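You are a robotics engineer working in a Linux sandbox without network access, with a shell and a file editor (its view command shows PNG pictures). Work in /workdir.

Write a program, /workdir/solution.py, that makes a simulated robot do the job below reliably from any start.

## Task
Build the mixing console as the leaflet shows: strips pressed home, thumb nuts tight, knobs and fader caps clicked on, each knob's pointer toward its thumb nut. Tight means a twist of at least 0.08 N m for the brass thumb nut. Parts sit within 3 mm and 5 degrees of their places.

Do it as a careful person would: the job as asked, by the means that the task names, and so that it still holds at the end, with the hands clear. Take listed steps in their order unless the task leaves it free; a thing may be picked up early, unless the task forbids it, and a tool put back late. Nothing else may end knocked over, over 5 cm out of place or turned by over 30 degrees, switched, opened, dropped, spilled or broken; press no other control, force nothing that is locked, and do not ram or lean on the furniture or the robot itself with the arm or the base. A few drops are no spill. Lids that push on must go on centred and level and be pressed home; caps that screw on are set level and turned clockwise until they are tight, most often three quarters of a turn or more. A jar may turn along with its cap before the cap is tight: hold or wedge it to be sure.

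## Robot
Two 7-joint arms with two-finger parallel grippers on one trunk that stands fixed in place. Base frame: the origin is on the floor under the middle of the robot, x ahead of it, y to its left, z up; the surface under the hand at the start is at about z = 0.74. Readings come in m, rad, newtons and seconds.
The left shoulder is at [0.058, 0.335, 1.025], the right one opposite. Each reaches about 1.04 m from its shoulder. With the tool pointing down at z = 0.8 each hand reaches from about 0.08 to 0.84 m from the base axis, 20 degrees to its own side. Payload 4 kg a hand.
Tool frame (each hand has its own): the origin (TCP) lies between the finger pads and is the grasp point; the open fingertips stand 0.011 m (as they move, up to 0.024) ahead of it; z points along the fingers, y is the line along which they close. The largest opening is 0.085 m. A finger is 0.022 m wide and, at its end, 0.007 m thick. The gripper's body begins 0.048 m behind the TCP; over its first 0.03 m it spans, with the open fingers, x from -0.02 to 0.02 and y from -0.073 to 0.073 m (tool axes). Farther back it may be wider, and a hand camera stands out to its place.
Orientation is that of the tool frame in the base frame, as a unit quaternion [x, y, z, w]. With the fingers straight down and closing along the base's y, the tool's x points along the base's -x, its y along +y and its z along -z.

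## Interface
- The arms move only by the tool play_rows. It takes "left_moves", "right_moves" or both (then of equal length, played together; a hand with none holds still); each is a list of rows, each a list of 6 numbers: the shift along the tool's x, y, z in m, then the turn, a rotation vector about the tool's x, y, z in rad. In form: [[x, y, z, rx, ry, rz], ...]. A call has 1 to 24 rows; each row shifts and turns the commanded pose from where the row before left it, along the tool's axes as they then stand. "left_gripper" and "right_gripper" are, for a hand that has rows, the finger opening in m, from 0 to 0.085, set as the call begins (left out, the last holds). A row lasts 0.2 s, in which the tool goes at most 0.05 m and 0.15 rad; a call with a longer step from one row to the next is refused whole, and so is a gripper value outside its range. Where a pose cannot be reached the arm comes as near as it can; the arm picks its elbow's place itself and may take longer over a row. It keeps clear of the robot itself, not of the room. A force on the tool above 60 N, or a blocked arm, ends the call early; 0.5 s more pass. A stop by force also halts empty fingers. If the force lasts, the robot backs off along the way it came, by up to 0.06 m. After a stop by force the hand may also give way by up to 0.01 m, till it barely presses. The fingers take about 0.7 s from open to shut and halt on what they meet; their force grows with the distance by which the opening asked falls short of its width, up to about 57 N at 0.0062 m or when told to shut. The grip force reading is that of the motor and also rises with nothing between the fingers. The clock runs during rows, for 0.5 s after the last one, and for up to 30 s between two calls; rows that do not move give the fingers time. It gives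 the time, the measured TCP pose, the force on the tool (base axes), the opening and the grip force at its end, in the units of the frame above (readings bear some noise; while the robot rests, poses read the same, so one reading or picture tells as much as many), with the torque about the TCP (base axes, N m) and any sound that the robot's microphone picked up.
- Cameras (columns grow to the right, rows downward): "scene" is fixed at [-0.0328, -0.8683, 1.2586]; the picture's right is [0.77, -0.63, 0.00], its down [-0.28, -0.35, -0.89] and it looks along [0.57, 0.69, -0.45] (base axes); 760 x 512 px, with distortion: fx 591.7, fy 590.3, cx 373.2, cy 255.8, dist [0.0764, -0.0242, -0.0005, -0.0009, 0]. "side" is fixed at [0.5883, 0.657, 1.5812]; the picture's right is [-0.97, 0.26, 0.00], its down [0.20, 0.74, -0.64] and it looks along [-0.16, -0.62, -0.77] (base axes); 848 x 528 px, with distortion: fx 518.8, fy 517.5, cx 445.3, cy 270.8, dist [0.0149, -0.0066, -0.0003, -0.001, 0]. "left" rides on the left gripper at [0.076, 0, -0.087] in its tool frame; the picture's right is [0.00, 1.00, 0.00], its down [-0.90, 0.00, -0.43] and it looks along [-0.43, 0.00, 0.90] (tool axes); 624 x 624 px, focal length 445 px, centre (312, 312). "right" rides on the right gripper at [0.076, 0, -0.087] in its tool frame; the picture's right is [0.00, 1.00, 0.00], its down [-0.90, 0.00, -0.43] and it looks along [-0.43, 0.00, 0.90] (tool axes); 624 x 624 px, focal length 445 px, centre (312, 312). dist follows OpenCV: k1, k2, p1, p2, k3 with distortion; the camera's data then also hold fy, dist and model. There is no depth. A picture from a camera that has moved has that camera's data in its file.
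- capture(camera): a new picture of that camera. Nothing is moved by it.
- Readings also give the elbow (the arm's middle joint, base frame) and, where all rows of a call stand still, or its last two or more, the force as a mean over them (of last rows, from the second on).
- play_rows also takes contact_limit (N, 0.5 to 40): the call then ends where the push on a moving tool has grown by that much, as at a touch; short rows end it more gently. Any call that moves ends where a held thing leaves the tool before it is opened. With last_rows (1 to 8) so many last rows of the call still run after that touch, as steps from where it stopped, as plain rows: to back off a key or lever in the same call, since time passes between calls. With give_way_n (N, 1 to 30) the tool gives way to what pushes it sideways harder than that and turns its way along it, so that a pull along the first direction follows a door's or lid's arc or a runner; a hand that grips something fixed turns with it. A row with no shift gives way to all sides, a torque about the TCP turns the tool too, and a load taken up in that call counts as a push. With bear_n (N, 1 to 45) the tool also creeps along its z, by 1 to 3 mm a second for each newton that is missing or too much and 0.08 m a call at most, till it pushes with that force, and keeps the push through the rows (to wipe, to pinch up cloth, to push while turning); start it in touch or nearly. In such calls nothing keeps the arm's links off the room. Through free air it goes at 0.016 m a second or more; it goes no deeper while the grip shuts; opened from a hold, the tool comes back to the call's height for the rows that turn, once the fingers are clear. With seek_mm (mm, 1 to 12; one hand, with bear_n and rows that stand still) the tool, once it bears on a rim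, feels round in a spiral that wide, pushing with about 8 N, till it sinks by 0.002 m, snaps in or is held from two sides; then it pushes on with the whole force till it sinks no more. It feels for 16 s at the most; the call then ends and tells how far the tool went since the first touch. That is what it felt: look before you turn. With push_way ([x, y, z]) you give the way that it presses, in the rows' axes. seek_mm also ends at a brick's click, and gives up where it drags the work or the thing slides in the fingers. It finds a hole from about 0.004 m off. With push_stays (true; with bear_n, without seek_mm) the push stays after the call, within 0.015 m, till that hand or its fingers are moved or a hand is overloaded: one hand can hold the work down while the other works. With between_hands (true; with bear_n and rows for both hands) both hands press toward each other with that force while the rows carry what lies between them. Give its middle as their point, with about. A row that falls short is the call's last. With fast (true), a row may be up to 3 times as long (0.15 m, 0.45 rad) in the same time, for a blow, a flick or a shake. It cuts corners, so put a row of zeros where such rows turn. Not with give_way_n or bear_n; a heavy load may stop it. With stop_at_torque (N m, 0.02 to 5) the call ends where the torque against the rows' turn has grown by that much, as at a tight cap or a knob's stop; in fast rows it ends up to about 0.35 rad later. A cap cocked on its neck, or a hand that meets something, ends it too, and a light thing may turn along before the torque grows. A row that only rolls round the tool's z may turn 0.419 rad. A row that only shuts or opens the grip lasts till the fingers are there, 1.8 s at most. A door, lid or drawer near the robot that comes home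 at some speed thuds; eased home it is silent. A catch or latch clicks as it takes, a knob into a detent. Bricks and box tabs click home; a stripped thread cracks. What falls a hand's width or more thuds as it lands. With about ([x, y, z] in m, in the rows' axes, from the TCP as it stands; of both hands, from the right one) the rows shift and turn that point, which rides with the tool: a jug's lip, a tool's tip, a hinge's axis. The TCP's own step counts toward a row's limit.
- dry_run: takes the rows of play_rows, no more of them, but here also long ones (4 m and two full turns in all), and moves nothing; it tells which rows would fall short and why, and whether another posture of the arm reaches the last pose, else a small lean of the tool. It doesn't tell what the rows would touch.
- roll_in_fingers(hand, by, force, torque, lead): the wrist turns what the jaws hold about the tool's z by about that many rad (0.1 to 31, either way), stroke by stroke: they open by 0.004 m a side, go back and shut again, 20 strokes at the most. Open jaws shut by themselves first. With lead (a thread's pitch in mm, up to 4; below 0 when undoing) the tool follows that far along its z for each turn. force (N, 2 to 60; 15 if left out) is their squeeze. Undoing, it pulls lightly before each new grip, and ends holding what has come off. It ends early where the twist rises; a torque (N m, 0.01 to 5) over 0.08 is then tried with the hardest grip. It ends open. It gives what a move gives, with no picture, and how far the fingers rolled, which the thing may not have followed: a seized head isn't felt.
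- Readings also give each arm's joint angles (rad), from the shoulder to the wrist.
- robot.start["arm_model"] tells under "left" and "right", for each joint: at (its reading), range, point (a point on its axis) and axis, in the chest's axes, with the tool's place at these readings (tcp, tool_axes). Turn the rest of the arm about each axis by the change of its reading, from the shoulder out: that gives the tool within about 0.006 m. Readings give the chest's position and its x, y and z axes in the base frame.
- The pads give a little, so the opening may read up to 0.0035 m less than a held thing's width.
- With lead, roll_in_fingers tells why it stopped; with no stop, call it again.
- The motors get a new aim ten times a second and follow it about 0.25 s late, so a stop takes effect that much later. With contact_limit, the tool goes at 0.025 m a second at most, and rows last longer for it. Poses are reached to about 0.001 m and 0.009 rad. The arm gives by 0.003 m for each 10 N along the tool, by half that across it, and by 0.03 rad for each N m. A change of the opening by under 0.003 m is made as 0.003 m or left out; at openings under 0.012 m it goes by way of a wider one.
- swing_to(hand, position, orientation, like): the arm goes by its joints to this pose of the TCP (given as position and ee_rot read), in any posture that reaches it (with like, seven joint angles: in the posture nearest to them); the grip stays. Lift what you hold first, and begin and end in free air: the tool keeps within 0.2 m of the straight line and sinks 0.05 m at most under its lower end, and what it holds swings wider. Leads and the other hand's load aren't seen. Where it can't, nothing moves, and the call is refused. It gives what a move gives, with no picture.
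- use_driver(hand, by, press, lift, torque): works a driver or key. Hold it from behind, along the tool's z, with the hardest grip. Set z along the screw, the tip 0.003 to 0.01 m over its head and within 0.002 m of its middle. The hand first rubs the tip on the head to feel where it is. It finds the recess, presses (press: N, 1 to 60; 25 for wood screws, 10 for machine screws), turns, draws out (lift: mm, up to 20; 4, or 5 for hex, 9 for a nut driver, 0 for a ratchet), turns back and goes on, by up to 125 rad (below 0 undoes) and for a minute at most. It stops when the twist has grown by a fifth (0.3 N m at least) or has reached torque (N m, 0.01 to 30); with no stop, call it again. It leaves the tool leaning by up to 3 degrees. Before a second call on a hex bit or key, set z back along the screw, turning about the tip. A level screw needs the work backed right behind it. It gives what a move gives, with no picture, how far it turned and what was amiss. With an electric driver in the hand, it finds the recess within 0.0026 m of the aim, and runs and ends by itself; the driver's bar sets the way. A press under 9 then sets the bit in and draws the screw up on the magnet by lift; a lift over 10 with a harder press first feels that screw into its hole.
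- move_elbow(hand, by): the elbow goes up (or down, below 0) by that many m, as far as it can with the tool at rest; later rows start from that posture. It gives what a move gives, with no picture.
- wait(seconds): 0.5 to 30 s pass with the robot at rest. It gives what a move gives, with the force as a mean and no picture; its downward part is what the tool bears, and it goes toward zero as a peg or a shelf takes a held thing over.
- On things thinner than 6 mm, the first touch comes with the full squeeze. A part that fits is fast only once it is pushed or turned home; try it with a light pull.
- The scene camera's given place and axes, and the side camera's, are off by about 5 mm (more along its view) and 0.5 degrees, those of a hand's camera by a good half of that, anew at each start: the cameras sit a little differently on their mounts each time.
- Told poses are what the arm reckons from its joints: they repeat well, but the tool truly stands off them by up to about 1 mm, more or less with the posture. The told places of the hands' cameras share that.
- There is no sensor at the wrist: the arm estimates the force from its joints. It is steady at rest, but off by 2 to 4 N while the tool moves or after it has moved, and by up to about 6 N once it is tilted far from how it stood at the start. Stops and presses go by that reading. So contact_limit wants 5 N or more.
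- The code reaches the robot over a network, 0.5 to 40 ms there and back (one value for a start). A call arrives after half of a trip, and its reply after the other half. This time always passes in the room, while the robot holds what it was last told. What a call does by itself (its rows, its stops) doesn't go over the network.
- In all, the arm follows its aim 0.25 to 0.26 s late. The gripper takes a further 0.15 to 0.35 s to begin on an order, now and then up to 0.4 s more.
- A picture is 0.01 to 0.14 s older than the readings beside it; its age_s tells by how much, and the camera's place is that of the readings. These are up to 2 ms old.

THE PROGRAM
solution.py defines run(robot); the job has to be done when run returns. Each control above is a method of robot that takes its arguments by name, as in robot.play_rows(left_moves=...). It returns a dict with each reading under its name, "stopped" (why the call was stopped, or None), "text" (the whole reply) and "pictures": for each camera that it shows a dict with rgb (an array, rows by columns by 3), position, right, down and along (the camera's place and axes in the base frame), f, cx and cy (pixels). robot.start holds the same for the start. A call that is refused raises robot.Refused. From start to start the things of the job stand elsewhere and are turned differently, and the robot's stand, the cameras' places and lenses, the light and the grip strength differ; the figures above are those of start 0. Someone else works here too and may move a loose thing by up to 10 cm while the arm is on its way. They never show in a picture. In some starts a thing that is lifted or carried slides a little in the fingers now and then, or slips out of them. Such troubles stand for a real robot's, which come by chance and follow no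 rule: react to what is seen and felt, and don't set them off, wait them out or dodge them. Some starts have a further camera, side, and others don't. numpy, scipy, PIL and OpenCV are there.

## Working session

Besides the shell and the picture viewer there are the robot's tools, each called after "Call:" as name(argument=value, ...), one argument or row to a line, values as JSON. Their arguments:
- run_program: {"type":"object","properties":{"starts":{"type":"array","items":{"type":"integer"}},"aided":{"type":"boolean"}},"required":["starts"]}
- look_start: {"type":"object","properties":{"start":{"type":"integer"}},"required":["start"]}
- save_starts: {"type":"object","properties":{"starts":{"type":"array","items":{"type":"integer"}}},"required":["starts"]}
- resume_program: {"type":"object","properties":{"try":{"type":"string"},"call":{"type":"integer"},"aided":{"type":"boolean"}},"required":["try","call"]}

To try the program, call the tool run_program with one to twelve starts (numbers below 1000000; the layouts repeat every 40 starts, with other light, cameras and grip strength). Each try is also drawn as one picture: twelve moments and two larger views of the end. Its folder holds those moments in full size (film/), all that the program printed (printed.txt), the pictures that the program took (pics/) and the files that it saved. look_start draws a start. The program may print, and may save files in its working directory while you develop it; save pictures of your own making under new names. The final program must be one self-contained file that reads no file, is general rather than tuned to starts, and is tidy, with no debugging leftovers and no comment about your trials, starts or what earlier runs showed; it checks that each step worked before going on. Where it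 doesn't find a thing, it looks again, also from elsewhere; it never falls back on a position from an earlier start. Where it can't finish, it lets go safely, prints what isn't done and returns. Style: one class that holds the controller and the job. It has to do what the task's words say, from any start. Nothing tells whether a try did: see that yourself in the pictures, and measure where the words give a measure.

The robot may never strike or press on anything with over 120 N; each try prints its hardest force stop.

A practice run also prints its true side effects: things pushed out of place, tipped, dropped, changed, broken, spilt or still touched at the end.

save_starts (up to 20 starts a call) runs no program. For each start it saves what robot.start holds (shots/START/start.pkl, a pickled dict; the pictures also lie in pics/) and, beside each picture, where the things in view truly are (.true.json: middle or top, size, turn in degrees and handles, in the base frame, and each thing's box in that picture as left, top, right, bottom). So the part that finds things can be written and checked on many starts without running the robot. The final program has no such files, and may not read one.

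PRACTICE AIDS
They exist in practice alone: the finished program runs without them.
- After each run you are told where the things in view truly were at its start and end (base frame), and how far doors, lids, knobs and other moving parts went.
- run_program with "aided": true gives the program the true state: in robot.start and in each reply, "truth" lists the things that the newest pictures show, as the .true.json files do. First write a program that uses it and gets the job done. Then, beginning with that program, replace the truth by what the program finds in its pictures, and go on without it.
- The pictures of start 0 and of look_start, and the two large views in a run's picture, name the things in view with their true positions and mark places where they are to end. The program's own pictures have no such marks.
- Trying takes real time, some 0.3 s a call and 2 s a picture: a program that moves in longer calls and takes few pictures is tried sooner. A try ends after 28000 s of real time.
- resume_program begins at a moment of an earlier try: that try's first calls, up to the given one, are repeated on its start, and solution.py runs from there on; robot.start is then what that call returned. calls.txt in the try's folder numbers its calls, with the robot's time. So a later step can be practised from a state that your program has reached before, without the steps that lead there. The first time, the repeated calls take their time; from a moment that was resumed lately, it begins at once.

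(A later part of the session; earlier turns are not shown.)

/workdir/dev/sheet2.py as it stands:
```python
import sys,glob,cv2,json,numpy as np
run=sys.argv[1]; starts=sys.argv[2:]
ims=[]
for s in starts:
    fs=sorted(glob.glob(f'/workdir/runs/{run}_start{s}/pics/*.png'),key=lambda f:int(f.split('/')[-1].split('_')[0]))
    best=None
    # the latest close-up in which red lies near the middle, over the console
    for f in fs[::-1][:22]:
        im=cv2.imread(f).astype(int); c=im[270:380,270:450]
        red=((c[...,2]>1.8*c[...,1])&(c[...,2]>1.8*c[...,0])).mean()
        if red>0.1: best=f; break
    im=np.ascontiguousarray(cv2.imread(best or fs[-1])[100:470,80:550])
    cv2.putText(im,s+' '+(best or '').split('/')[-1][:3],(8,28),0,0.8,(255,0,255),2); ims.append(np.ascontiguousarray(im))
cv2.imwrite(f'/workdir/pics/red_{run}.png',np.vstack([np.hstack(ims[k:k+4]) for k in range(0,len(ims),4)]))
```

View /workdir/pics/red_034.png

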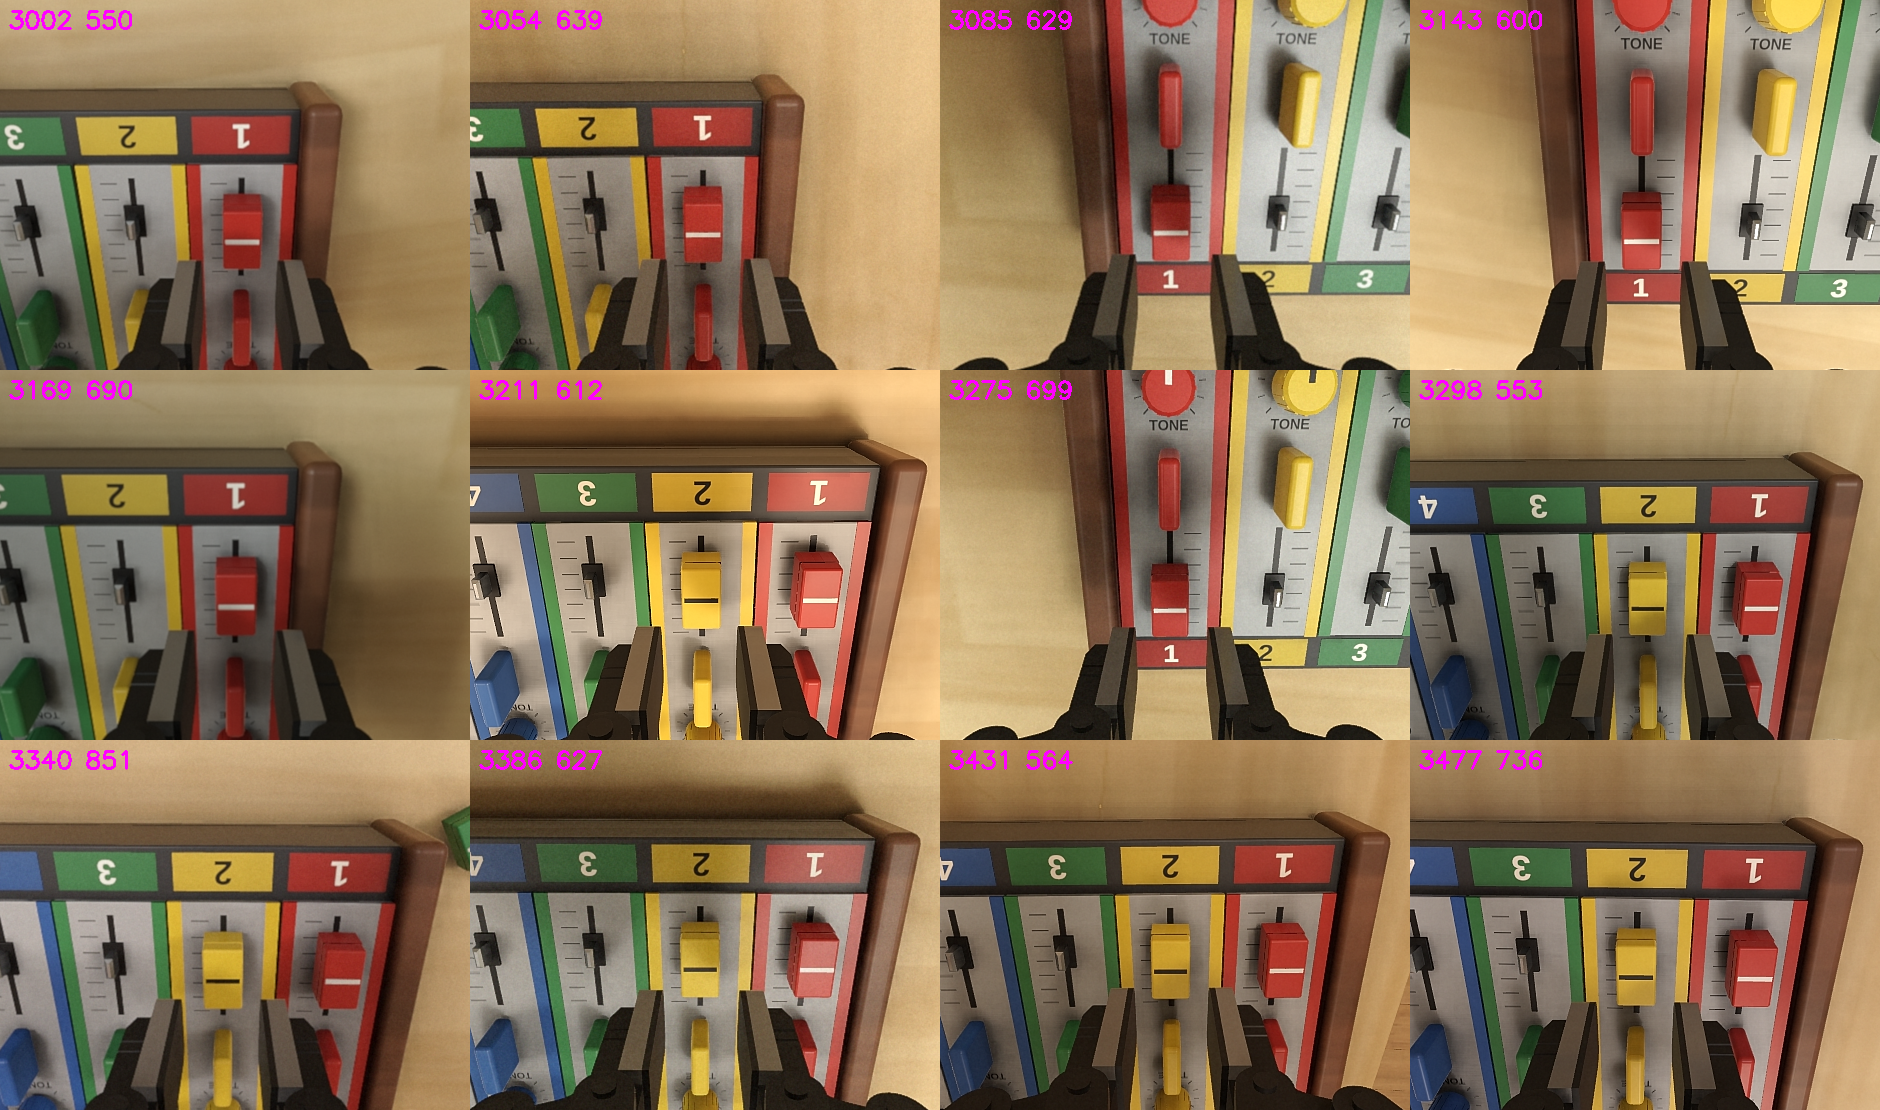

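```bash
cd /workdir && cat > dev/chk.py <<'EOF'
import sys,numpy as np
# per line: start, console x y yaw, then x y yaw of 4 strips, x y of 4 nuts, x y yaw of 4 large and 3 small knobs (mm, degrees)
BX=[-90,-48,-6,36]
for line in sys.stdin:
    v=[float(t) for t in line.split()]
    if not v: continue
    s,c,yaw,v=int(v[0]),np.array(v[1:3]),v[3],v[4:]
    st,nu,kn=np.reshape(v[:12],(4,3)),np.reshape(v[12:20],(4,2)),np.reshape(v[20:],(7,3))
    def err(a):
        R=np.array([[np.cos(a),-np.sin(a)],[np.sin(a),np.cos(a)]]); L=lambda p:(p-c)@R
        n=L(nu); n=n[np.argsort(n[:,0])]
        e=np.vstack([L(st[:,:2])-[[x,9] for x in BX],n-[[x,85] for x in BX],L(kn[:4,:2])-[[x,50.2] for x in BX],L(kn[4:,:2])-[[x,18] for x in BX[:3]]])
        return np.linalg.norm(e,axis=1).max()
    print(s,'worst place %.1f mm'%err(np.radians(yaw)),'worst turn %.0f deg'%np.abs(np.r_[st[:,2],kn[:,2]]-yaw).max())
EOF
python3 dev/chk.py <<'EOF'
3002 510 -39 -98 530 49 -98 524 7 -98 519 -35 -97 513 -76 -98 589 -86 605 39 594 -45 600 -3 570 43 -97 565 2 -97 560 -40 -97 554 -82 -98 539 47 -98 533 6 -98 528 -36 -97
3054 643 -4 -7 555 15 -7 596 10 -7 638 5 -7 680 0 -7 647 81 689 76 606 86 564 91 560 56 -7 601 51 -7 643 46 -7 685 41 -7 556 24 -8 598 19 -6 639 14 -8
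3085 563 -41 -87 567 49 -87 569 7 -87 571 -35 -86 574 -76 -87 650 -72 642 54 647 -30 645 12 607 52 -87 610 10 -87 612 -32 -86 615 -74 -87 576 50 -86 578 8 -85 580 -34 -86
3143 618 -99 -79 608 -9 -79 616 -50 -79 625 -91 -79 633 -132 -79 699 -76 708 -117 683 6 691 -35 648 -1 -79 657 -42 -78 665 -83 -78 673 -124 -79 617 -7 -78 625 -48 -78 634 -89 -79
3169 542 71 -90 550 161 -90 551 119 -90 551 77 -90 551 35 -89 627 36 626 162 627 120 627 78 591 161 -90 592 119 -89 592 77 -90 592 35 -89 559 161 -89 560 119 -90 560 77 -89
3211 533 55 89 522 -35 89 523 7 89 524 49 89 525 91 89 446 -33 448 51 449 93 447 9 481 -34 90 482 8 90 483 50 88 484 92 88 513 -35 89 514 7 89 515 49 88
3275 597 4 -86 599 94 -87 602 52 -87 605 10 -87 608 -32 -87 675 99 683 -27 678 57 681 15 640 96 -87 643 55 -87 646 13 -86 648 -29 -86 608 95 -87 611 53 -86 614 11 -88
3298 480 -64 3 389 -60 3 431 -58 3 473 -56 3 515 -54 3 470 20 512 22 428 18 386 16 387 -19 3 429 -17 2 471 -15 3 513 -13 2 389 -51 3 431 -49 1 473 -47 2
3340 595 -31 -89 601 59 -89 603 17 -89 604 -25 -89 605 -67 -89 677 61 681 -65 680 -23 678 19 642 59 -89 644 18 -89 645 -24 -88 646 -66 -88 610 59 -89 612 17 -88 613 -25 -87
3386 525 64 90 517 -26 90 516 16 91 516 58 91 516 100 91 440 57 440 15 440 99 441 -27 476 -26 91 475 15 90 475 57 91 475 99 90 508 -26 89 507 16 90 507 58 92
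3431 457 -50 4 367 -47 4 409 -44 4 451 -41 4 493 -39 3 446 34 488 37 404 32 362 29 364 -6 2 406 -3 4 448 -1 4 490 2 4 366 -38 4 408 -35 4 450 -33 3
3477 654 42 0 564 51 0 606 51 0 648 51 0 690 51 0 565 127 691 127 649 127 607 127 565 92 1 607 92 0 648 92 0 691 92 1 564 60 0 607 60 1 648 60 -1
EOF
cmp solution.py dev/solution_034.py && echo same
```

```text
3002 worst place 2.2 mm worst turn 1 deg
3054 worst place 0.9 mm worst turn 1 deg
3085 worst place 1.5 mm worst turn 2 deg
3143 worst place 2.1 mm worst turn 1 deg
3169 worst place 1.4 mm worst turn 1 deg
3211 worst place 0.7 mm worst turn 1 deg
3275 worst place 1.7 mm worst turn 2 deg
3298 worst place 1.1 mm worst turn 2 deg
3340 worst place 1.8 mm worst turn 2 deg
3386 worst place 1.4 mm worst turn 2 deg
3431 worst place 1.1 mm worst turn 2 deg
3477 worst place 1.0 mm worst turn 1 deg
same
```

Call:
run_program(
  starts=[4000,4043,4084,4126,4168,4210,4253,4295,4336,4379,4421],
  aided=false,
)

```text
start 4000: the program ran to its end; ended at 1762 s after 733 calls; force stops 0; side effects: none; picture: runs/035_start4000/film.png
truly, at the start (base frame, m): console frame middle [0.587, -0.094, 0.772], turned -89.0 degrees; red channel strip middle [0.434, -0.517, 0.76], turned 179.0 degrees; yellow channel strip middle [0.63, 0.101, 0.772], turned -89.0 degrees; green channel strip middle [0.419, 0.052, 0.76], turned 1.0 degrees; blue channel strip middle [0.626, -0.266, 0.772], turned -91.0 degrees; brass thumb nut middle [0.728, -0.361, 0.747], turned 172.0 degrees; brass thumb nut middle [0.556, -0.335, 0.747], turned -86.0 degrees; brass thumb nut middle [0.719, 0.194, 0.747], turned 16.0 degrees; brass thumb nut middle [0.614, 0.281, 0.747], turned 91.0 degrees; large red knob middle [0.436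, 0.41, 0.749], turned -125.0 degrees; large yellow knob middle [0.519, -0.476, 0.749], turned 96.0 degrees; large green knob middle [0.447, -0.189, 0.749], turned -22.0 degrees; large blue knob middle [0.428, 0.354, 0.749], turned 124.0 degrees; small red knob middle [0.4, 0.23, 0.749], turned 87.0 degrees; small yellow knob middle [0.654, -0.451, 0.749], turned 99.0 degrees; small green knob middle [0.594, -0.529, 0.749], turned -52.0 degrees
truly, at the end (base frame, m): console frame middle [0.587, -0.094, 0.772], turned -89.0 degrees; red channel strip middle [0.595, -0.004, 0.783], turned -90.0 degrees; yellow channel strip middle [0.595, -0.046, 0.783], turned -89.0 degrees; green channel strip middle [0.596, -0.088, 0.783], turned -89.0 degrees; blue channel strip middle [0.596, -0.13, 0.783], turned -90.0 degrees; brass thumb nut middle [0.672, -0.087, 0.801], turned 66.0 degrees; brass thumb nut middle [0.671, -0.003, 0.801], turned -171.0 degrees; brass thumb nut middle [0.671, -0.045, 0.801], turned -78.0 degrees; brass thumb nut middle [0.672, -0.129, 0.801], turned 1.0 degrees; large red knob middle [0.636, -0.003, 0.804], turned -91.0 degrees; large yellow knob middle [0.636, -0.045, 0.804], turned -89.0 degrees; large green knob middle [0.637, -0.087, 0.804], turned -90.0 degrees; large blue knob middle [0.637, -0.129, 0.804], turned -88.0 degrees; small red knob middle [0.604, -0.004, 0.804], turned -90.0 degrees; small yellow knob middle [0.604, -0.046, 0.804], turned -90.0 degrees; small green knob middle [0.605, -0.088, 0.804], turned -91.0 degrees
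thumb nut of the green strip: the nut has slipped
yellow cap: the cap has slipped
The console is built.

start 4043: the program ran to its end; ended at 1628 s after 708 calls; force stops 0; side effects: none; picture: runs/035_start4043/film.png
truly, at the start (base frame, m): console frame middle [0.516, 0.023, 0.772], turned -177.0 degrees; red channel strip middle [0.573, -0.324, 0.76], turned 70.0 degrees; yellow channel strip middle [0.688, 0.18, 0.772], turned -90.0 degrees; green channel strip middle [0.613, 0.289, 0.76], turned 73.0 degrees; blue channel strip middle [0.626, -0.16, 0.772], turned -88.0 degrees; brass thumb nut middle [0.712, -0.328, 0.747], turned -61.0 degrees; brass thumb nut middle [0.475, -0.522, 0.747], turned 62.0 degrees; brass thumb nut middle [0.599, 0.413, 0.747], turned 106.0 degrees; brass thumb nut middle [0.413, 0.368, 0.747], turned 61.0 degrees; large red knob middle [0.628, 0.468, 0.749], turned 163.0 degrees; large yellow knob middle [0.475, -0.446, 0.749], turned -84.0 degrees; large green knob middle [0.422, -0.237, 0.749], turned 11.0 degrees; large blue knob middle [0.681, 0.386, 0.749], turned 136.0 degrees; small red knob middle [0.448, 0.297, 0.749], turned -177.0 degrees; small yellow knob middle [0.586, -0.419, 0.749], turned 165.0 degrees; small green knob middle [0.557, -0.228, 0.749], turned -177.0 degrees
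truly, at the end (base frame, m): console frame middle [0.516, 0.023, 0.772], turned -177.0 degrees; red channel strip middle [0.607, 0.02, 0.783], turned -177.0 degrees; yellow channel strip middle [0.565, 0.017, 0.783], turned -177.0 degrees; green channel strip middle [0.523, 0.015, 0.783], turned -176.0 degrees; blue channel strip middle [0.481, 0.012, 0.783], turned -177.0 degrees; brass thumb nut middle [0.569, -0.058, 0.801], turned 124.0 degrees; brass thumb nut middle [0.485, -0.063, 0.801], turned -116.0 degrees; brass thumb nut middle [0.527, -0.061, 0.801], turned -67.0 degrees; brass thumb nut middle [0.611, -0.056, 0.801], turned -112.0 degrees; large red knob middle [0.609, -0.021, 0.804], turned -177.0 degrees; large yellow knob middle [0.567, -0.023, 0.804], turned -176.0 degrees; large green knob middle [0.525, -0.026, 0.804], turned -177.0 degrees; large blue knob middle [0.483, -0.029, 0.804], turned -176.0 degrees; small red knob middle [0.607, 0.011, 0.804], turned -177.0 degrees; small yellow knob middle [0.565, 0.008, 0.804], turned -177.0 degrees; small green knob middle [0.523, 0.006, 0.804], turned -177.0 degrees
The console is built.

start 4084: the program ran to its end; ended at 1500 s after 584 calls; force stops 0; side effects: none; picture: runs/035_start4084/film.png
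truly, at the start (base frame, m): console frame middle [0.476, 0.008, 0.772], turned -13.0 degrees; red channel strip middle [0.692, -0.45, 0.76], turned -90.0 degrees; yellow channel strip middle [0.593, 0.179, 0.772], turned -89.0 degrees; green channel strip middle [0.574, 0.328, 0.76], turned -111.0 degrees; blue channel strip middle [0.573, -0.162, 0.772], turned -89.0 degrees; brass thumb nut middle [0.498, -0.456, 0.747], turned 105.0 degrees; brass thumb nut middle [0.414, -0.28, 0.747], turned -139.0 degrees; brass thumb nut middle [0.573, 0.519, 0.747], turned 135.0 degrees; brass thumb nut middle [0.375, 0.2, 0.747], turned -51.0 degrees; large red knob middle [0.324, 0.169, 0.749], turned -34.0 degrees; large yellow knob middle [0.563, -0.264, 0.749], turned 137.0 degrees; large green knob middle [0.486, -0.341, 0.749], turned 69.0 degrees; large blue knob middle [0.614, 0.459, 0.749], turned 101.0 degrees; small red knob middle [0.479, 0.498, 0.749], turned 172.0 degrees; small yellow knob middle [0.651, -0.278, 0.749], turned 179.0 degrees; small green knob middle [0.498, -0.29, 0.749], turned 136.0 degrees
truly, at the end (base frame, m): console frame middle [0.476, 0.008, 0.772], turned -13.0 degrees; red channel strip middle [0.39, 0.037, 0.783], turned -13.0 degrees; yellow channel strip middle [0.431, 0.027, 0.783], turned -13.0 degrees; green channel strip middle [0.472, 0.017, 0.783], turned -13.0 degrees; blue channel strip middle [0.513, 0.008, 0.783], turned -13.0 degrees; brass thumb nut middle [0.53, 0.082, 0.801], turned 95.0 degrees; brass thumb nut middle [0.449, 0.101, 0.801], turned -150.0 degrees; brass thumb nut middle [0.49, 0.091, 0.801], turned 122.0 degrees; brass thumb nut middle [0.408, 0.111, 0.801], turned -62.0 degrees; large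 red knob middle [0.4, 0.077, 0.804], turned -13.0 degrees; large yellow knob middle [0.441, 0.067, 0.804], turned -14.0 degrees; large green knob middle [0.482, 0.057, 0.804], turned -13.0 degrees; large blue knob middle [0.522, 0.048, 0.804], turned -13.0 degrees; small red knob middle [0.392, 0.045, 0.804], turned -13.0 degrees; small yellow knob middle [0.433, 0.036, 0.804], turned -14.0 degrees; small green knob middle [0.474, 0.026, 0.804], turned -14.0 degrees
The console is built.

start 4126: the program ran to its end; ended at 1521 s after 614 calls; force stops 0; side effects: none; picture: runs/035_start4126/film.png
truly, at the start (base frame, m): console frame middle [0.416, 0.028, 0.772], turned -1.0 degrees; red channel strip middle [0.536, -0.234, 0.772], turned -84.0 degrees; yellow channel strip middle [0.483, 0.183, 0.772], turned -82.0 degrees; green channel strip middle [0.5, 0.295, 0.772], turned -106.0 degrees; blue channel strip middle [0.516, -0.15, 0.772], turned -84.0 degrees; brass thumb nut middle [0.444, -0.424, 0.747], turned 113.0 degrees; brass thumb nut middle [0.323, -0.34, 0.747], turned -44.0 degrees; brass thumb nut middle [0.311, 0.413, 0.747], turned -38.0 degrees; brass thumb nut middle [0.594, 0.388, 0.747], turned -37.0 degrees; large red knob middle [0.409, 0.379, 0.749], turned -69.0 degrees; large yellow knob middle [0.726, -0.412, 0.749], turned 82.0 degrees; large green knob middle [0.507, -0.335, 0.749], turned 2.0 degrees; large blue knob middle [0.665, 0.381, 0.749], turned 103.0 degrees; small red knob middle [0.558, 0.467, 0.749], turned -32.0 degrees; small yellow knob middle [0.353, -0.295, 0.749], turned -38.0 degrees; small green knob middle [0.639, -0.361, 0.749], turned 99.0 degrees
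truly, at the end (base frame, m): console frame middle [0.416, 0.028, 0.772], turned -1.0 degrees; red channel strip middle [0.326, 0.037, 0.783], turned -1.0 degrees; yellow channel strip middle [0.368, 0.037, 0.783], turned 0.0 degrees; green channel strip middle [0.41, 0.036, 0.783], turned -1.0 degrees; blue channel strip middle [0.452, 0.036, 0.783], turned 0.0 degrees; brass thumb nut middle [0.453, 0.112, 0.801], turned 110.0 degrees; brass thumb nut middle [0.327, 0.113, 0.801], turned -43.0 degrees; brass thumb nut middle [0.369, 0.113, 0.801], turned -34.0 degrees; brass thumb nut middle [0.411, 0.112, 0.801], turned -39.0 degrees; large red knob middle [0.326, 0.078, 0.804], turned -1.0 degrees; large yellow knob middle [0.368, 0.078, 0.804], turned -1.0 degrees; large green knob middle [0.41, 0.077, 0.804], turned 0.0 degrees; large blue knob middle [0.452, 0.077, 0.804], turned 0.0 degrees; small red knob middle [0.326, 0.046, 0.804], turned 0.0 degrees; small yellow knob middle [0.368, 0.046, 0.804], turned -1.0 degrees; small green knob middle [0.41, 0.045, 0.804], turned -3.0 degrees
thumb nut of the blue strip: the nut has slipped
red cap: the cap has slipped
The console is built.

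start 4168: the program ran to its end; ended at 1581 s after 617 calls; force stops 0; side effects: none; picture: runs/035_start4168/film.png
truly, at the start (base frame, m): console frame middle [0.58, 0.016, 0.772], turned -88.0 degrees; red channel strip middle [0.736, 0.004, 0.76], turned 3.0 degrees; yellow channel strip middle [0.455, 0.259, 0.76], turned 176.0 degrees; green channel strip middle [0.617, 0.315, 0.76], turned -161.0 degrees; blue channel strip middle [0.557, -0.164, 0.76], turned 91.0 degrees; brass thumb nut middle [0.507, -0.296, 0.747], turned 25.0 degrees; brass thumb nut middle [0.489, -0.503, 0.747], turned -42.0 degrees; brass thumb nut middle [0.694, 0.186, 0.747], turned -140.0 degrees; brass thumb nut middle [0.717, 0.317, 0.747], turned -24.0 degrees; large red knob middle [0.744, 0.232, 0.749], turned -109.0 degrees; large yellow knob middle [0.78, -0.394, 0.749], turned 10.0 degrees; large green knob middle [0.678, -0.48, 0.749], turned -3.0 degrees; large blue knob middle [0.751, 0.456, 0.749], turned 108.0 degrees; small red knob middle [0.665, 0.53, 0.749], turned 126.0 degrees; small yellow knob middle [0.696, -0.198, 0.749], turned -29.0 degrees; small green knob middle [0.386, -0.34, 0.749], turned 2.0 degrees
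truly, at the end (base frame, m): console frame middle [0.58, 0.016, 0.772], turned -88.0 degrees; red channel strip middle [0.585, 0.106, 0.783], turned -88.0 degrees; yellow channel strip middle [0.587, 0.065, 0.783], turned -88.0 degrees; green channel strip middle [0.588, 0.023, 0.783], turned -88.0 degrees; blue channel strip middle [0.59, -0.019, 0.783], turned -88.0 degrees; brass thumb nut middle [0.664, 0.025, 0.801], turned -59.0 degrees; brass thumb nut middle [0.666, -0.017, 0.801], turned -123.0 degrees; brass thumb nut middle [0.661, 0.109, 0.801], turned 140.0 degrees; brass thumb nut middle [0.662, 0.067, 0.801], turned -113.0 degrees; large red knob middle [0.626, 0.108, 0.804], turned -88.0 degrees; large yellow knob middle [0.628, 0.066, 0.804], turned -87.0 degrees; large green knob middle [0.629, 0.024, 0.804], turned -87.0 degrees; large blue knob middle [0.631, -0.018, 0.804], turned -88.0 degrees; small red knob middle [0.594, 0.107, 0.804], turned -87.0 degrees; small yellow knob middle [0.596, 0.065, 0.804], turned -87.0 degrees; small green knob middle [0.597, 0.023, 0.804], turned -87.0 degrees
The console is built.

start 4210: the program ran to its end; ended at 1661 s after 679 calls; force stops 0; side effects: none; picture: runs/035_start4210/film.png
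truly, at the start (base frame, m): console frame middle [0.6, 0.002, 0.772], turned 6.0 degrees; red channel strip middle [0.815, -0.339, 0.76], turned -140.0 degrees; yellow channel strip middle [0.688, 0.165, 0.772], turned -89.0 degrees; green channel strip middle [0.638, 0.265, 0.76], turned 80.0 degrees; blue channel strip middle [0.671, -0.164, 0.772], turned -90.0 degrees; brass thumb nut middle [0.629, -0.507, 0.747], turned 162.0 degrees; brass thumb nut middle [0.491, -0.257, 0.747], turned 30.0 degrees; brass thumb nut middle [0.713, 0.495, 0.747], turned -146.0 degrees; brass thumb nut middle [0.496, 0.404, 0.747], turned 166.0 degrees; large red knob middle [0.583, 0.493, 0.749], turned -166.0 degrees; large yellow knob middle [0.492, -0.169, 0.749], turned 6.0 degrees; large green knob middle [0.687, -0.375, 0.749], turned -104.0 degrees; large blue knob middle [0.791, 0.254, 0.749], turned -32.0 degrees; small red knob middle [0.746, 0.347, 0.749], turned -95.0 degrees; small yellow knob middle [0.548, -0.15, 0.749], turned -2.0 degrees; small green knob middle [0.708, -0.28, 0.749], turned 55.0 degrees
truly, at the end (base frame, m): console frame middle [0.6, 0.002, 0.772], turned 6.0 degrees; red channel strip middle [0.509, 0.001, 0.783], turned 6.0 degrees; yellow channel strip middle [0.551, 0.005, 0.783], turned 6.0 degrees; green channel strip middle [0.593, 0.009, 0.783], turned 6.0 degrees; blue channel strip middle [0.635, 0.014, 0.783], turned 6.0 degrees; brass thumb nut middle [0.627, 0.089, 0.801], turned 171.0 degrees; brass thumb nut middle [0.502, 0.077, 0.801], turned 43.0 degrees; brass thumb nut middle [0.585, 0.085, 0.801], turned -143.0 degrees; brass thumb nut middle [0.544, 0.081, 0.801], turned 177.0 degrees; large red knob middle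 [0.505, 0.042, 0.804], turned 6.0 degrees; large yellow knob middle [0.547, 0.046, 0.804], turned 6.0 degrees; large green knob middle [0.589, 0.05, 0.804], turned 5.0 degrees; large blue knob middle [0.631, 0.055, 0.804], turned 5.0 degrees; small red knob middle [0.508, 0.01, 0.804], turned 6.0 degrees; small yellow knob middle [0.55, 0.014, 0.804], turned 6.0 degrees; small green knob middle [0.592, 0.018, 0.804], turned 6.0 degrees
red large knob: the large knob has slipped
The console is built.

start 4253: the program ran to its end; ended at 1755 s after 746 calls; force stops 0; side effects: none; picture: runs/035_start4253/film.png
truly, at the start (base frame, m): console frame middle [0.524, 0.049, 0.772], turned -82.0 degrees; red channel strip middle [0.599, -0.184, 0.76], turned 86.0 degrees; yellow channel strip middle [0.524, 0.254, 0.772], turned -94.0 degrees; green channel strip middle [0.805, 0.333, 0.76], turned -92.0 degrees; blue channel strip middle [0.463, -0.353, 0.76], turned 145.0 degrees; brass thumb nut middle [0.677, -0.046, 0.747], turned 64.0 degrees; brass thumb nut middle [0.631, -0.374, 0.747], turned -136.0 degrees; brass thumb nut middle [0.343, 0.473, 0.747], turned 121.0 degrees; brass thumb nut middle [0.428, 0.332, 0.747], turned 12.0 degrees; large red knob middle [0.513, 0.409, 0.749], turned 79.0 degrees; large yellow knob middle [0.405, -0.225, 0.749], turned 36.0 degrees; large green knob middle [0.643, -0.299, 0.749], turned -154.0 degrees; large blue knob middle [0.699, 0.132, 0.749], turned 47.0 degrees; small red knob middle [0.352, 0.335, 0.749], turned 22.0 degrees; small yellow knob middle [0.827, -0.216, 0.749], turned 42.0 degrees; small green knob middle [0.596, -0.12, 0.749], turned -158.0 degrees
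truly, at the end (base frame, m): console frame middle [0.524, 0.049, 0.772], turned -82.0 degrees; red channel strip middle [0.519, 0.14, 0.783], turned -82.0 degrees; yellow channel strip middle [0.525, 0.098, 0.783], turned -81.0 degrees; green channel strip middle [0.532, 0.057, 0.783], turned -81.0 degrees; blue channel strip middle [0.538, 0.015, 0.783], turned -81.0 degrees; brass thumb nut middle [0.594, 0.151, 0.801], turned -13.0 degrees; brass thumb nut middle [0.613, 0.026, 0.801], turned 142.0 degrees; brass thumb nut middle [0.607, 0.068, 0.801], turned 36.0 degrees; brass thumb nut middle [0.601, 0.109, 0.801], turned -65.0 degrees; large red knob middle [0.56, 0.146, 0.804], turned -81.0 degrees; large yellow knob middle [0.566, 0.104, 0.804], turned -82.0 degrees; large green knob middle [0.572, 0.063, 0.804], turned -81.0 degrees; large blue knob middle [0.578, 0.021, 0.804], turned -81.0 degrees; small red knob middle [0.528, 0.141, 0.804], turned -81.0 degrees; small yellow knob middle [0.534, 0.099, 0.804], turned -80.0 degrees; small green knob middle [0.54, 0.058, 0.804], turned -81.0 degrees
The console is built.

start 4295: the program ran to its end; ended at 1570 s after 624 calls; force stops 0; side effects: none; picture: runs/035_start4295/film.png
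truly, at the start (base frame, m): console frame middle [0.486, 0.092, 0.772], turned 173.0 degrees; red channel strip middle [0.386, -0.148, 0.76], turned 89.0 degrees; yellow channel strip middle [0.527, 0.277, 0.772], turned -98.0 degrees; green channel strip middle [0.523, 0.568, 0.76], turned 84.0 degrees; blue channel strip middle [0.534, -0.072, 0.772], turned -86.0 degrees; brass thumb nut middle [0.601, -0.198, 0.747], turned 68.0 degrees; brass thumb nut middle [0.59, -0.41, 0.747], turned -164.0 degrees; brass thumb nut middle [0.559, 0.343, 0.747], turned -78.0 degrees; brass thumb nut middle [0.478, 0.409, 0.747], turned 81.0 degrees; large red knob middle [0.784, 0.488, 0.749], turned -144.0 degrees; large yellow knob middle [0.376, -0.269, 0.749], turned -157.0 degrees; large green knob middle [0.568, -0.155, 0.749], turned -61.0 degrees; large blue knob middle [0.691, 0.331, 0.749], turned -172.0 degrees; small red knob middle [0.312, 0.464, 0.749], turned -96.0 degrees; small yellow knob middle [0.42, -0.258, 0.749], turned 86.0 degrees; small green knob middle [0.621, -0.126, 0.749], turned -168.0 degrees
truly, at the end (base frame, m): console frame middle [0.486, 0.092, 0.772], turned 173.0 degrees; red channel strip middle [0.574, 0.073, 0.783], turned 174.0 degrees; yellow channel strip middle [0.532, 0.078, 0.783], turned 173.0 degrees; green channel strip middle [0.491, 0.083, 0.783], turned 173.0 degrees; blue channel strip middle [0.449, 0.088, 0.783], turned 173.0 degrees; brass thumb nut middle [0.524, 0.003, 0.801], turned -116.0 degrees; brass thumb nut middle [0.44, 0.012, 0.801], turned 13.0 degrees; brass thumb nut middle [0.565, -0.002, 0.801], turned 96.0 degrees; brass thumb nut middle [0.482, 0.008, 0.801], turned -162.0 degrees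; large red knob middle [0.57, 0.033, 0.804], turned 173.0 degrees; large yellow knob middle [0.527, 0.038, 0.804], turned 173.0 degrees; large green knob middle [0.486, 0.042, 0.804], turned 173.0 degrees; large blue knob middle [0.444, 0.047, 0.804], turned 174.0 degrees; small red knob middle [0.573, 0.064, 0.804], turned 173.0 degrees; small yellow knob middle [0.531, 0.069, 0.804], turned 173.0 degrees; small green knob middle [0.49, 0.074, 0.804], turned 175.0 degrees
thumb nut of the green strip: the nut has slipped
The console is built.

start 4336: the program ran to its end; ended at 1570 s after 653 calls; force stops 0; side effects: none; picture: runs/035_start4336/film.png
truly, at the start (base frame, m): console frame middle [0.537, -0.114, 0.772], turned 175.0 degrees; red channel strip middle [0.732, -0.359, 0.772], turned -90.0 degrees; yellow channel strip middle [0.582, 0.075, 0.76], turned -74.0 degrees; green channel strip middle [0.589, 0.192, 0.772], turned -98.0 degrees; blue channel strip middle [0.676, -0.279, 0.772], turned -94.0 degrees; brass thumb nut middle [0.746, -0.574, 0.747], turned 128.0 degrees; brass thumb nut middle [0.651, -0.462, 0.747], turned -106.0 degrees; brass thumb nut middle [0.639, 0.288, 0.747], turned 95.0 degrees; brass thumb nut middle [0.688, 0.255, 0.747], turned -75.0 degrees; large red knob middle [0.731, 0.258, 0.749], turned -70.0 degrees; large yellow knob middle [0.578, -0.393, 0.749], turned -83.0 degrees; large green knob middle [0.484, -0.295, 0.749], turned -109.0 degrees; large blue knob middle [0.88, 0.211, 0.749], turned -34.0 degrees; small red knob middle [0.747, -0.083, 0.749], turned -115.0 degrees; small yellow knob middle [0.826, -0.307, 0.749], turned 154.0 degrees; small green knob middle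 [0.737, -0.147, 0.749], turned -21.0 degrees
truly, at the end (base frame, m): console frame middle [0.537, -0.114, 0.772], turned 175.0 degrees; red channel strip middle [0.625, -0.13, 0.783], turned 175.0 degrees; yellow channel strip middle [0.584, -0.126, 0.783], turned 175.0 degrees; green channel strip middle [0.542, -0.123, 0.783], turned 175.0 degrees; blue channel strip middle [0.5, -0.119, 0.783], turned 175.0 degrees; brass thumb nut middle [0.577, -0.202, 0.801], turned -51.0 degrees; brass thumb nut middle [0.619, -0.205, 0.801], turned 70.0 degrees; brass thumb nut middle [0.494, -0.195, 0.801], turned -88.0 degrees; brass thumb nut middle [0.535, -0.198, 0.801], turned 102.0 degrees; large red knob middle [0.622, -0.17, 0.804], turned 175.0 degrees; large yellow knob middle [0.58, -0.167, 0.804], turned 175.0 degrees; large green knob middle [0.538, -0.163, 0.804], turned 175.0 degrees; large blue knob middle [0.496, -0.16, 0.804], turned 175.0 degrees; small red knob middle [0.625, -0.139, 0.804], turned 175.0 degrees; small yellow knob middle [0.583, -0.135, 0.804], turned 175.0 degrees; small green knob middle [0.541, -0.132, 0.804], turned 174.0 degrees
The console is built.

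start 4379: the program ran to its end; ended at 1451 s after 548 calls; force stops 0; side effects: none; picture: runs/035_start4379/film.png
truly, at the start (base frame, m): console frame middle [0.572, 0.014, 0.772], turned -16.0 degrees; red channel strip middle [0.619, -0.263, 0.772], turned -97.0 degrees; yellow channel strip middle [0.582, 0.198, 0.772], turned -90.0 degrees; green channel strip middle [0.62, 0.259, 0.772], turned -89.0 degrees; blue channel strip middle [0.597, -0.189, 0.772], turned -95.0 degrees; brass thumb nut middle [0.505, -0.46, 0.747], turned 151.0 degrees; brass thumb nut middle [0.434, -0.262, 0.747], turned 137.0 degrees; brass thumb nut middle [0.716, 0.462, 0.747], turned -47.0 degrees; brass thumb nut middle [0.657, 0.409, 0.747], turned 169.0 degrees; large red knob middle [0.679, 0.334, 0.749], turned -4.0 degrees; large yellow knob middle [0.434, -0.183, 0.749], turned 9.0 degrees; large green knob middle [0.434, -0.331, 0.749], turned -42.0 degrees; large blue knob middle [0.623, 0.476, 0.749], turned 103.0 degrees; small red knob middle [0.536, 0.528, 0.749], turned -22.0 degrees; small yellow knob middle [0.497, -0.357, 0.749], turned 48.0 degrees; small green knob middle [0.781, -0.471, 0.749], turned 176.0 degrees
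truly, at the end (base frame, m): console frame middle [0.572, 0.014, 0.772], turned -16.0 degrees; red channel strip middle [0.488, 0.047, 0.783], turned -16.0 degrees; yellow channel strip middle [0.528, 0.036, 0.783], turned -16.0 degrees; green channel strip middle [0.569, 0.024, 0.783], turned -16.0 degrees; blue channel strip middle [0.609, 0.013, 0.783], turned -16.0 degrees; brass thumb nut middle [0.63, 0.086, 0.801], turned 137.0 degrees; brass thumb nut middle [0.508, 0.12, 0.801], turned 125.0 degrees; brass thumb nut middle [0.589, 0.097, 0.801], turned -60.0 degrees; brass thumb nut middle [0.549, 0.109, 0.801], turned 155.0 degrees; large red knob middle [0.499, 0.086, 0.804], turned -15.0 degrees; large yellow knob middle [0.539, 0.075, 0.804], turned -16.0 degrees; large green knob middle [0.58, 0.064, 0.804], turned -16.0 degrees; large blue knob middle [0.62, 0.052, 0.804], turned -15.0 degrees; small red knob middle [0.49, 0.056, 0.804], turned -17.0 degrees; small yellow knob middle [0.531, 0.044, 0.804], turned -16.0 degrees; small green knob middle [0.571, 0.033, 0.804], turned -18.0 degrees
The console is built.

start 4421: the program ran to its end; ended at 1668 s after 709 calls; force stops 0; side effects: none; picture: runs/035_start4421/film.png
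truly, at the start (base frame, m): console frame middle [0.491, -0.09, 0.772], turned -90.0 degrees; red channel strip middle [0.558, -0.364, 0.772], turned -100.0 degrees; yellow channel strip middle [0.532, 0.085, 0.772], turned -91.0 degrees; green channel strip middle [0.336, 0.153, 0.76], turned -10.0 degrees; blue channel strip middle [0.504, -0.271, 0.772], turned -78.0 degrees; brass thumb nut middle [0.509, -0.508, 0.747], turned -9.0 degrees; brass thumb nut middle [0.707, -0.435, 0.747], turned 4.0 degrees; brass thumb nut middle [0.624, 0.272, 0.747], turned -27.0 degrees; brass thumb nut middle [0.347, 0.39, 0.747], turned -168.0 degrees; large red knob middle [0.521, 0.242, 0.749], turned 7.0 degrees; large yellow knob middle [0.564, -0.441, 0.749], turned -101.0 degrees; large green knob middle [0.419, -0.393, 0.749], turned -91.0 degrees; large blue knob middle [0.711, 0.366, 0.749], turned 85.0 degrees; small red knob middle [0.61, 0.143, 0.749], turned 50.0 degrees; small yellow knob middle [0.372, -0.582, 0.749], turned 89.0 degrees; small green knob middle [0.649, -0.165, 0.749], turned -168.0 degrees
truly, at the end (base frame, m): console frame middle [0.492, -0.09, 0.772], turned -90.0 degrees; red channel strip middle [0.5, 0.0, 0.783], turned -90.0 degrees; yellow channel strip middle [0.5, -0.042, 0.783], turned -90.0 degrees; green channel strip middle [0.5, -0.084, 0.783], turned -90.0 degrees; blue channel strip middle [0.5, -0.126, 0.783], turned -90.0 degrees; brass thumb nut middle [0.576, 0.0, 0.801], turned -95.0 degrees; brass thumb nut middle [0.576, -0.084, 0.801], turned -110.0 degrees; brass thumb nut middle [0.576, -0.042, 0.801], turned -117.0 degrees; brass thumb nut middle [0.576, -0.126, 0.801], turned 105.0 degrees; large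 red knob middle [0.541, 0.0, 0.804], turned -91.0 degrees; large yellow knob middle [0.541, -0.042, 0.804], turned -90.0 degrees; large green knob middle [0.541, -0.084, 0.804], turned -90.0 degrees; large blue knob middle [0.541, -0.126, 0.804], turned -90.0 degrees; small red knob middle [0.509, 0.0, 0.804], turned -90.0 degrees; small yellow knob middle [0.509, -0.042, 0.804], turned -90.0 degrees; small green knob middle [0.509, -0.084, 0.804], turned -90.0 degrees
green strip: the strip has slipped
the strip has slipped
green strip: the strip has slipped
thumb nut of the green strip: the nut has slipped
The console is built.
```

```bash
cd /workdir && python3 dev/chk.py <<'EOF'
4000 587 -94 -89 595 -4 -90 595 -46 -89 596 -88 -89 596 -130 -90 672 -87 671 -3 671 -45 672 -129 636 -3 -91 636 -45 -89 637 -87 -90 637 -129 -88 604 -4 -90 604 -46 -90 605 -88 -91
4043 516 23 -177 607 20 -177 565 17 -177 523 15 -176 481 12 -177 569 -58 485 -63 527 -61 611 -56 609 -21 -177 567 -23 -176 525 -26 -177 483 -29 -176 607 11 -177 565 8 -177 523 6 -177
4084 476 8 -13 390 37 -13 431 27 -13 472 17 -13 513 8 -13 530 82 449 101 490 91 408 111 400 77 -13 441 67 -14 482 57 -13 522 48 -13 392 45 -13 433 36 -14 474 26 -14
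4126 416 28 -1 326 37 -1 368 37 0 410 36 -1 452 36 0 453 112 327 113 369 113 411 112 326 78 -1 368 78 -1 410 77 0 452 77 0 326 46 0 368 46 -1 410 45 -3
4168 580 16 -88 585 106 -88 587 65 -88 588 23 -88 590 -19 -88 664 25 666 -17 661 109 662 67 626 108 -88 628 66 -87 629 24 -87 631 -18 -88 594 107 -87 596 65 -87 597 23 -87
4210 600 2 6 509 1 6 551 5 6 593 9 6 635 14 6 627 89 502 77 585 85 544 81 505 42 6 547 46 6 589 50 5 631 55 5 508 10 6 550 14 6 592 18 6
4253 524 49 -82 519 140 -82 525 98 -81 532 57 -81 538 15 -81 594 151 613 26 607 68 601 109 560 146 -81 566 104 -82 572 63 -81 578 21 -81 528 141 -81 534 99 -80 540 58 -81
4295 486 92 173 574 73 174 532 78 173 491 83 173 449 88 173 524 3 440 12 565 -2 482 8 570 33 173 527 38 173 486 42 173 444 47 174 573 64 173 531 69 173 490 74 175
4336 537 -114 175 625 -130 175 584 -126 175 542 -123 175 500 -119 175 577 -202 619 -205 494 -195 535 -198 622 -170 175 580 -167 175 538 -163 175 496 -160 175 625 -139 175 583 -135 175 541 -132 174
4379 572 14 -16 488 47 -16 528 36 -16 569 24 -16 609 13 -16 630 86 508 120 589 97 549 109 499 86 -15 539 75 -16 580 64 -16 620 52 -15 490 56 -17 531 44 -16 571 33 -18
4421 492 -90 -90 500 0 -90 500 -42 -90 500 -84 -90 500 -126 -90 576 0 576 -84 576 -42 576 -126 541 0 -91 541 -42 -90 541 -84 -90 541 -126 -90 509 0 -90 509 -42 -90 509 -84 -90
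EOF
cat > dev/sheet3.py <<'EOF'
import sys,glob,cv2,numpy as np
run=sys.argv[1]; starts=sys.argv[2:]
ims=[]
for s in starts:
    fs=sorted(glob.glob(f'/workdir/runs/{run}_start{s}/pics/*.png'),key=lambda f:int(f.split('/')[-1].split('_')[0]))
    im=cv2.resize(cv2.imread(fs[-1])[:560],None,fx=0.72,fy=0.72,interpolation=cv2.INTER_AREA)
    cv2.putText(im,s,(8,28),0,0.8,(255,0,255),2); ims.append(im)
while len(ims)%4: ims.append(np.zeros_like(ims[0]))
cv2.imwrite(f'/workdir/pics/last_{run}.png',np.vstack([np.hstack(ims[k:k+4]) for k in range(0,len(ims),4)]))
EOF
S="4000 4043 4084 4126 4168 4210 4253 4295 4336 4379 4421"; python3 dev/sheet3.py 035 $S; python3 dev/sheet2.py 035 $S 4421; python3 -c "
import cv2; im=cv2.imread('/workdir/pics/red_035.png'); cv2.imwrite('/workdir/pics/red_035s.png',cv2.resize(im,None,fx=0.65,fy=0.65,interpolation=cv2.INTER_AREA))"
```

```text
4000 worst place 0.8 mm worst turn 2 deg
4043 worst place 1.7 mm worst turn 1 deg
4084 worst place 1.4 mm worst turn 1 deg
4126 worst place 2.0 mm worst turn 2 deg
4168 worst place 1.3 mm worst turn 1 deg
4210 worst place 1.3 mm worst turn 1 deg
4253 worst place 2.0 mm worst turn 2 deg
4295 worst place 2.0 mm worst turn 2 deg
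4336 worst place 1.9 mm worst turn 1 deg
4379 worst place 1.1 mm worst turn 2 deg
4421 worst place 1.2 mm worst turn 1 deg
```

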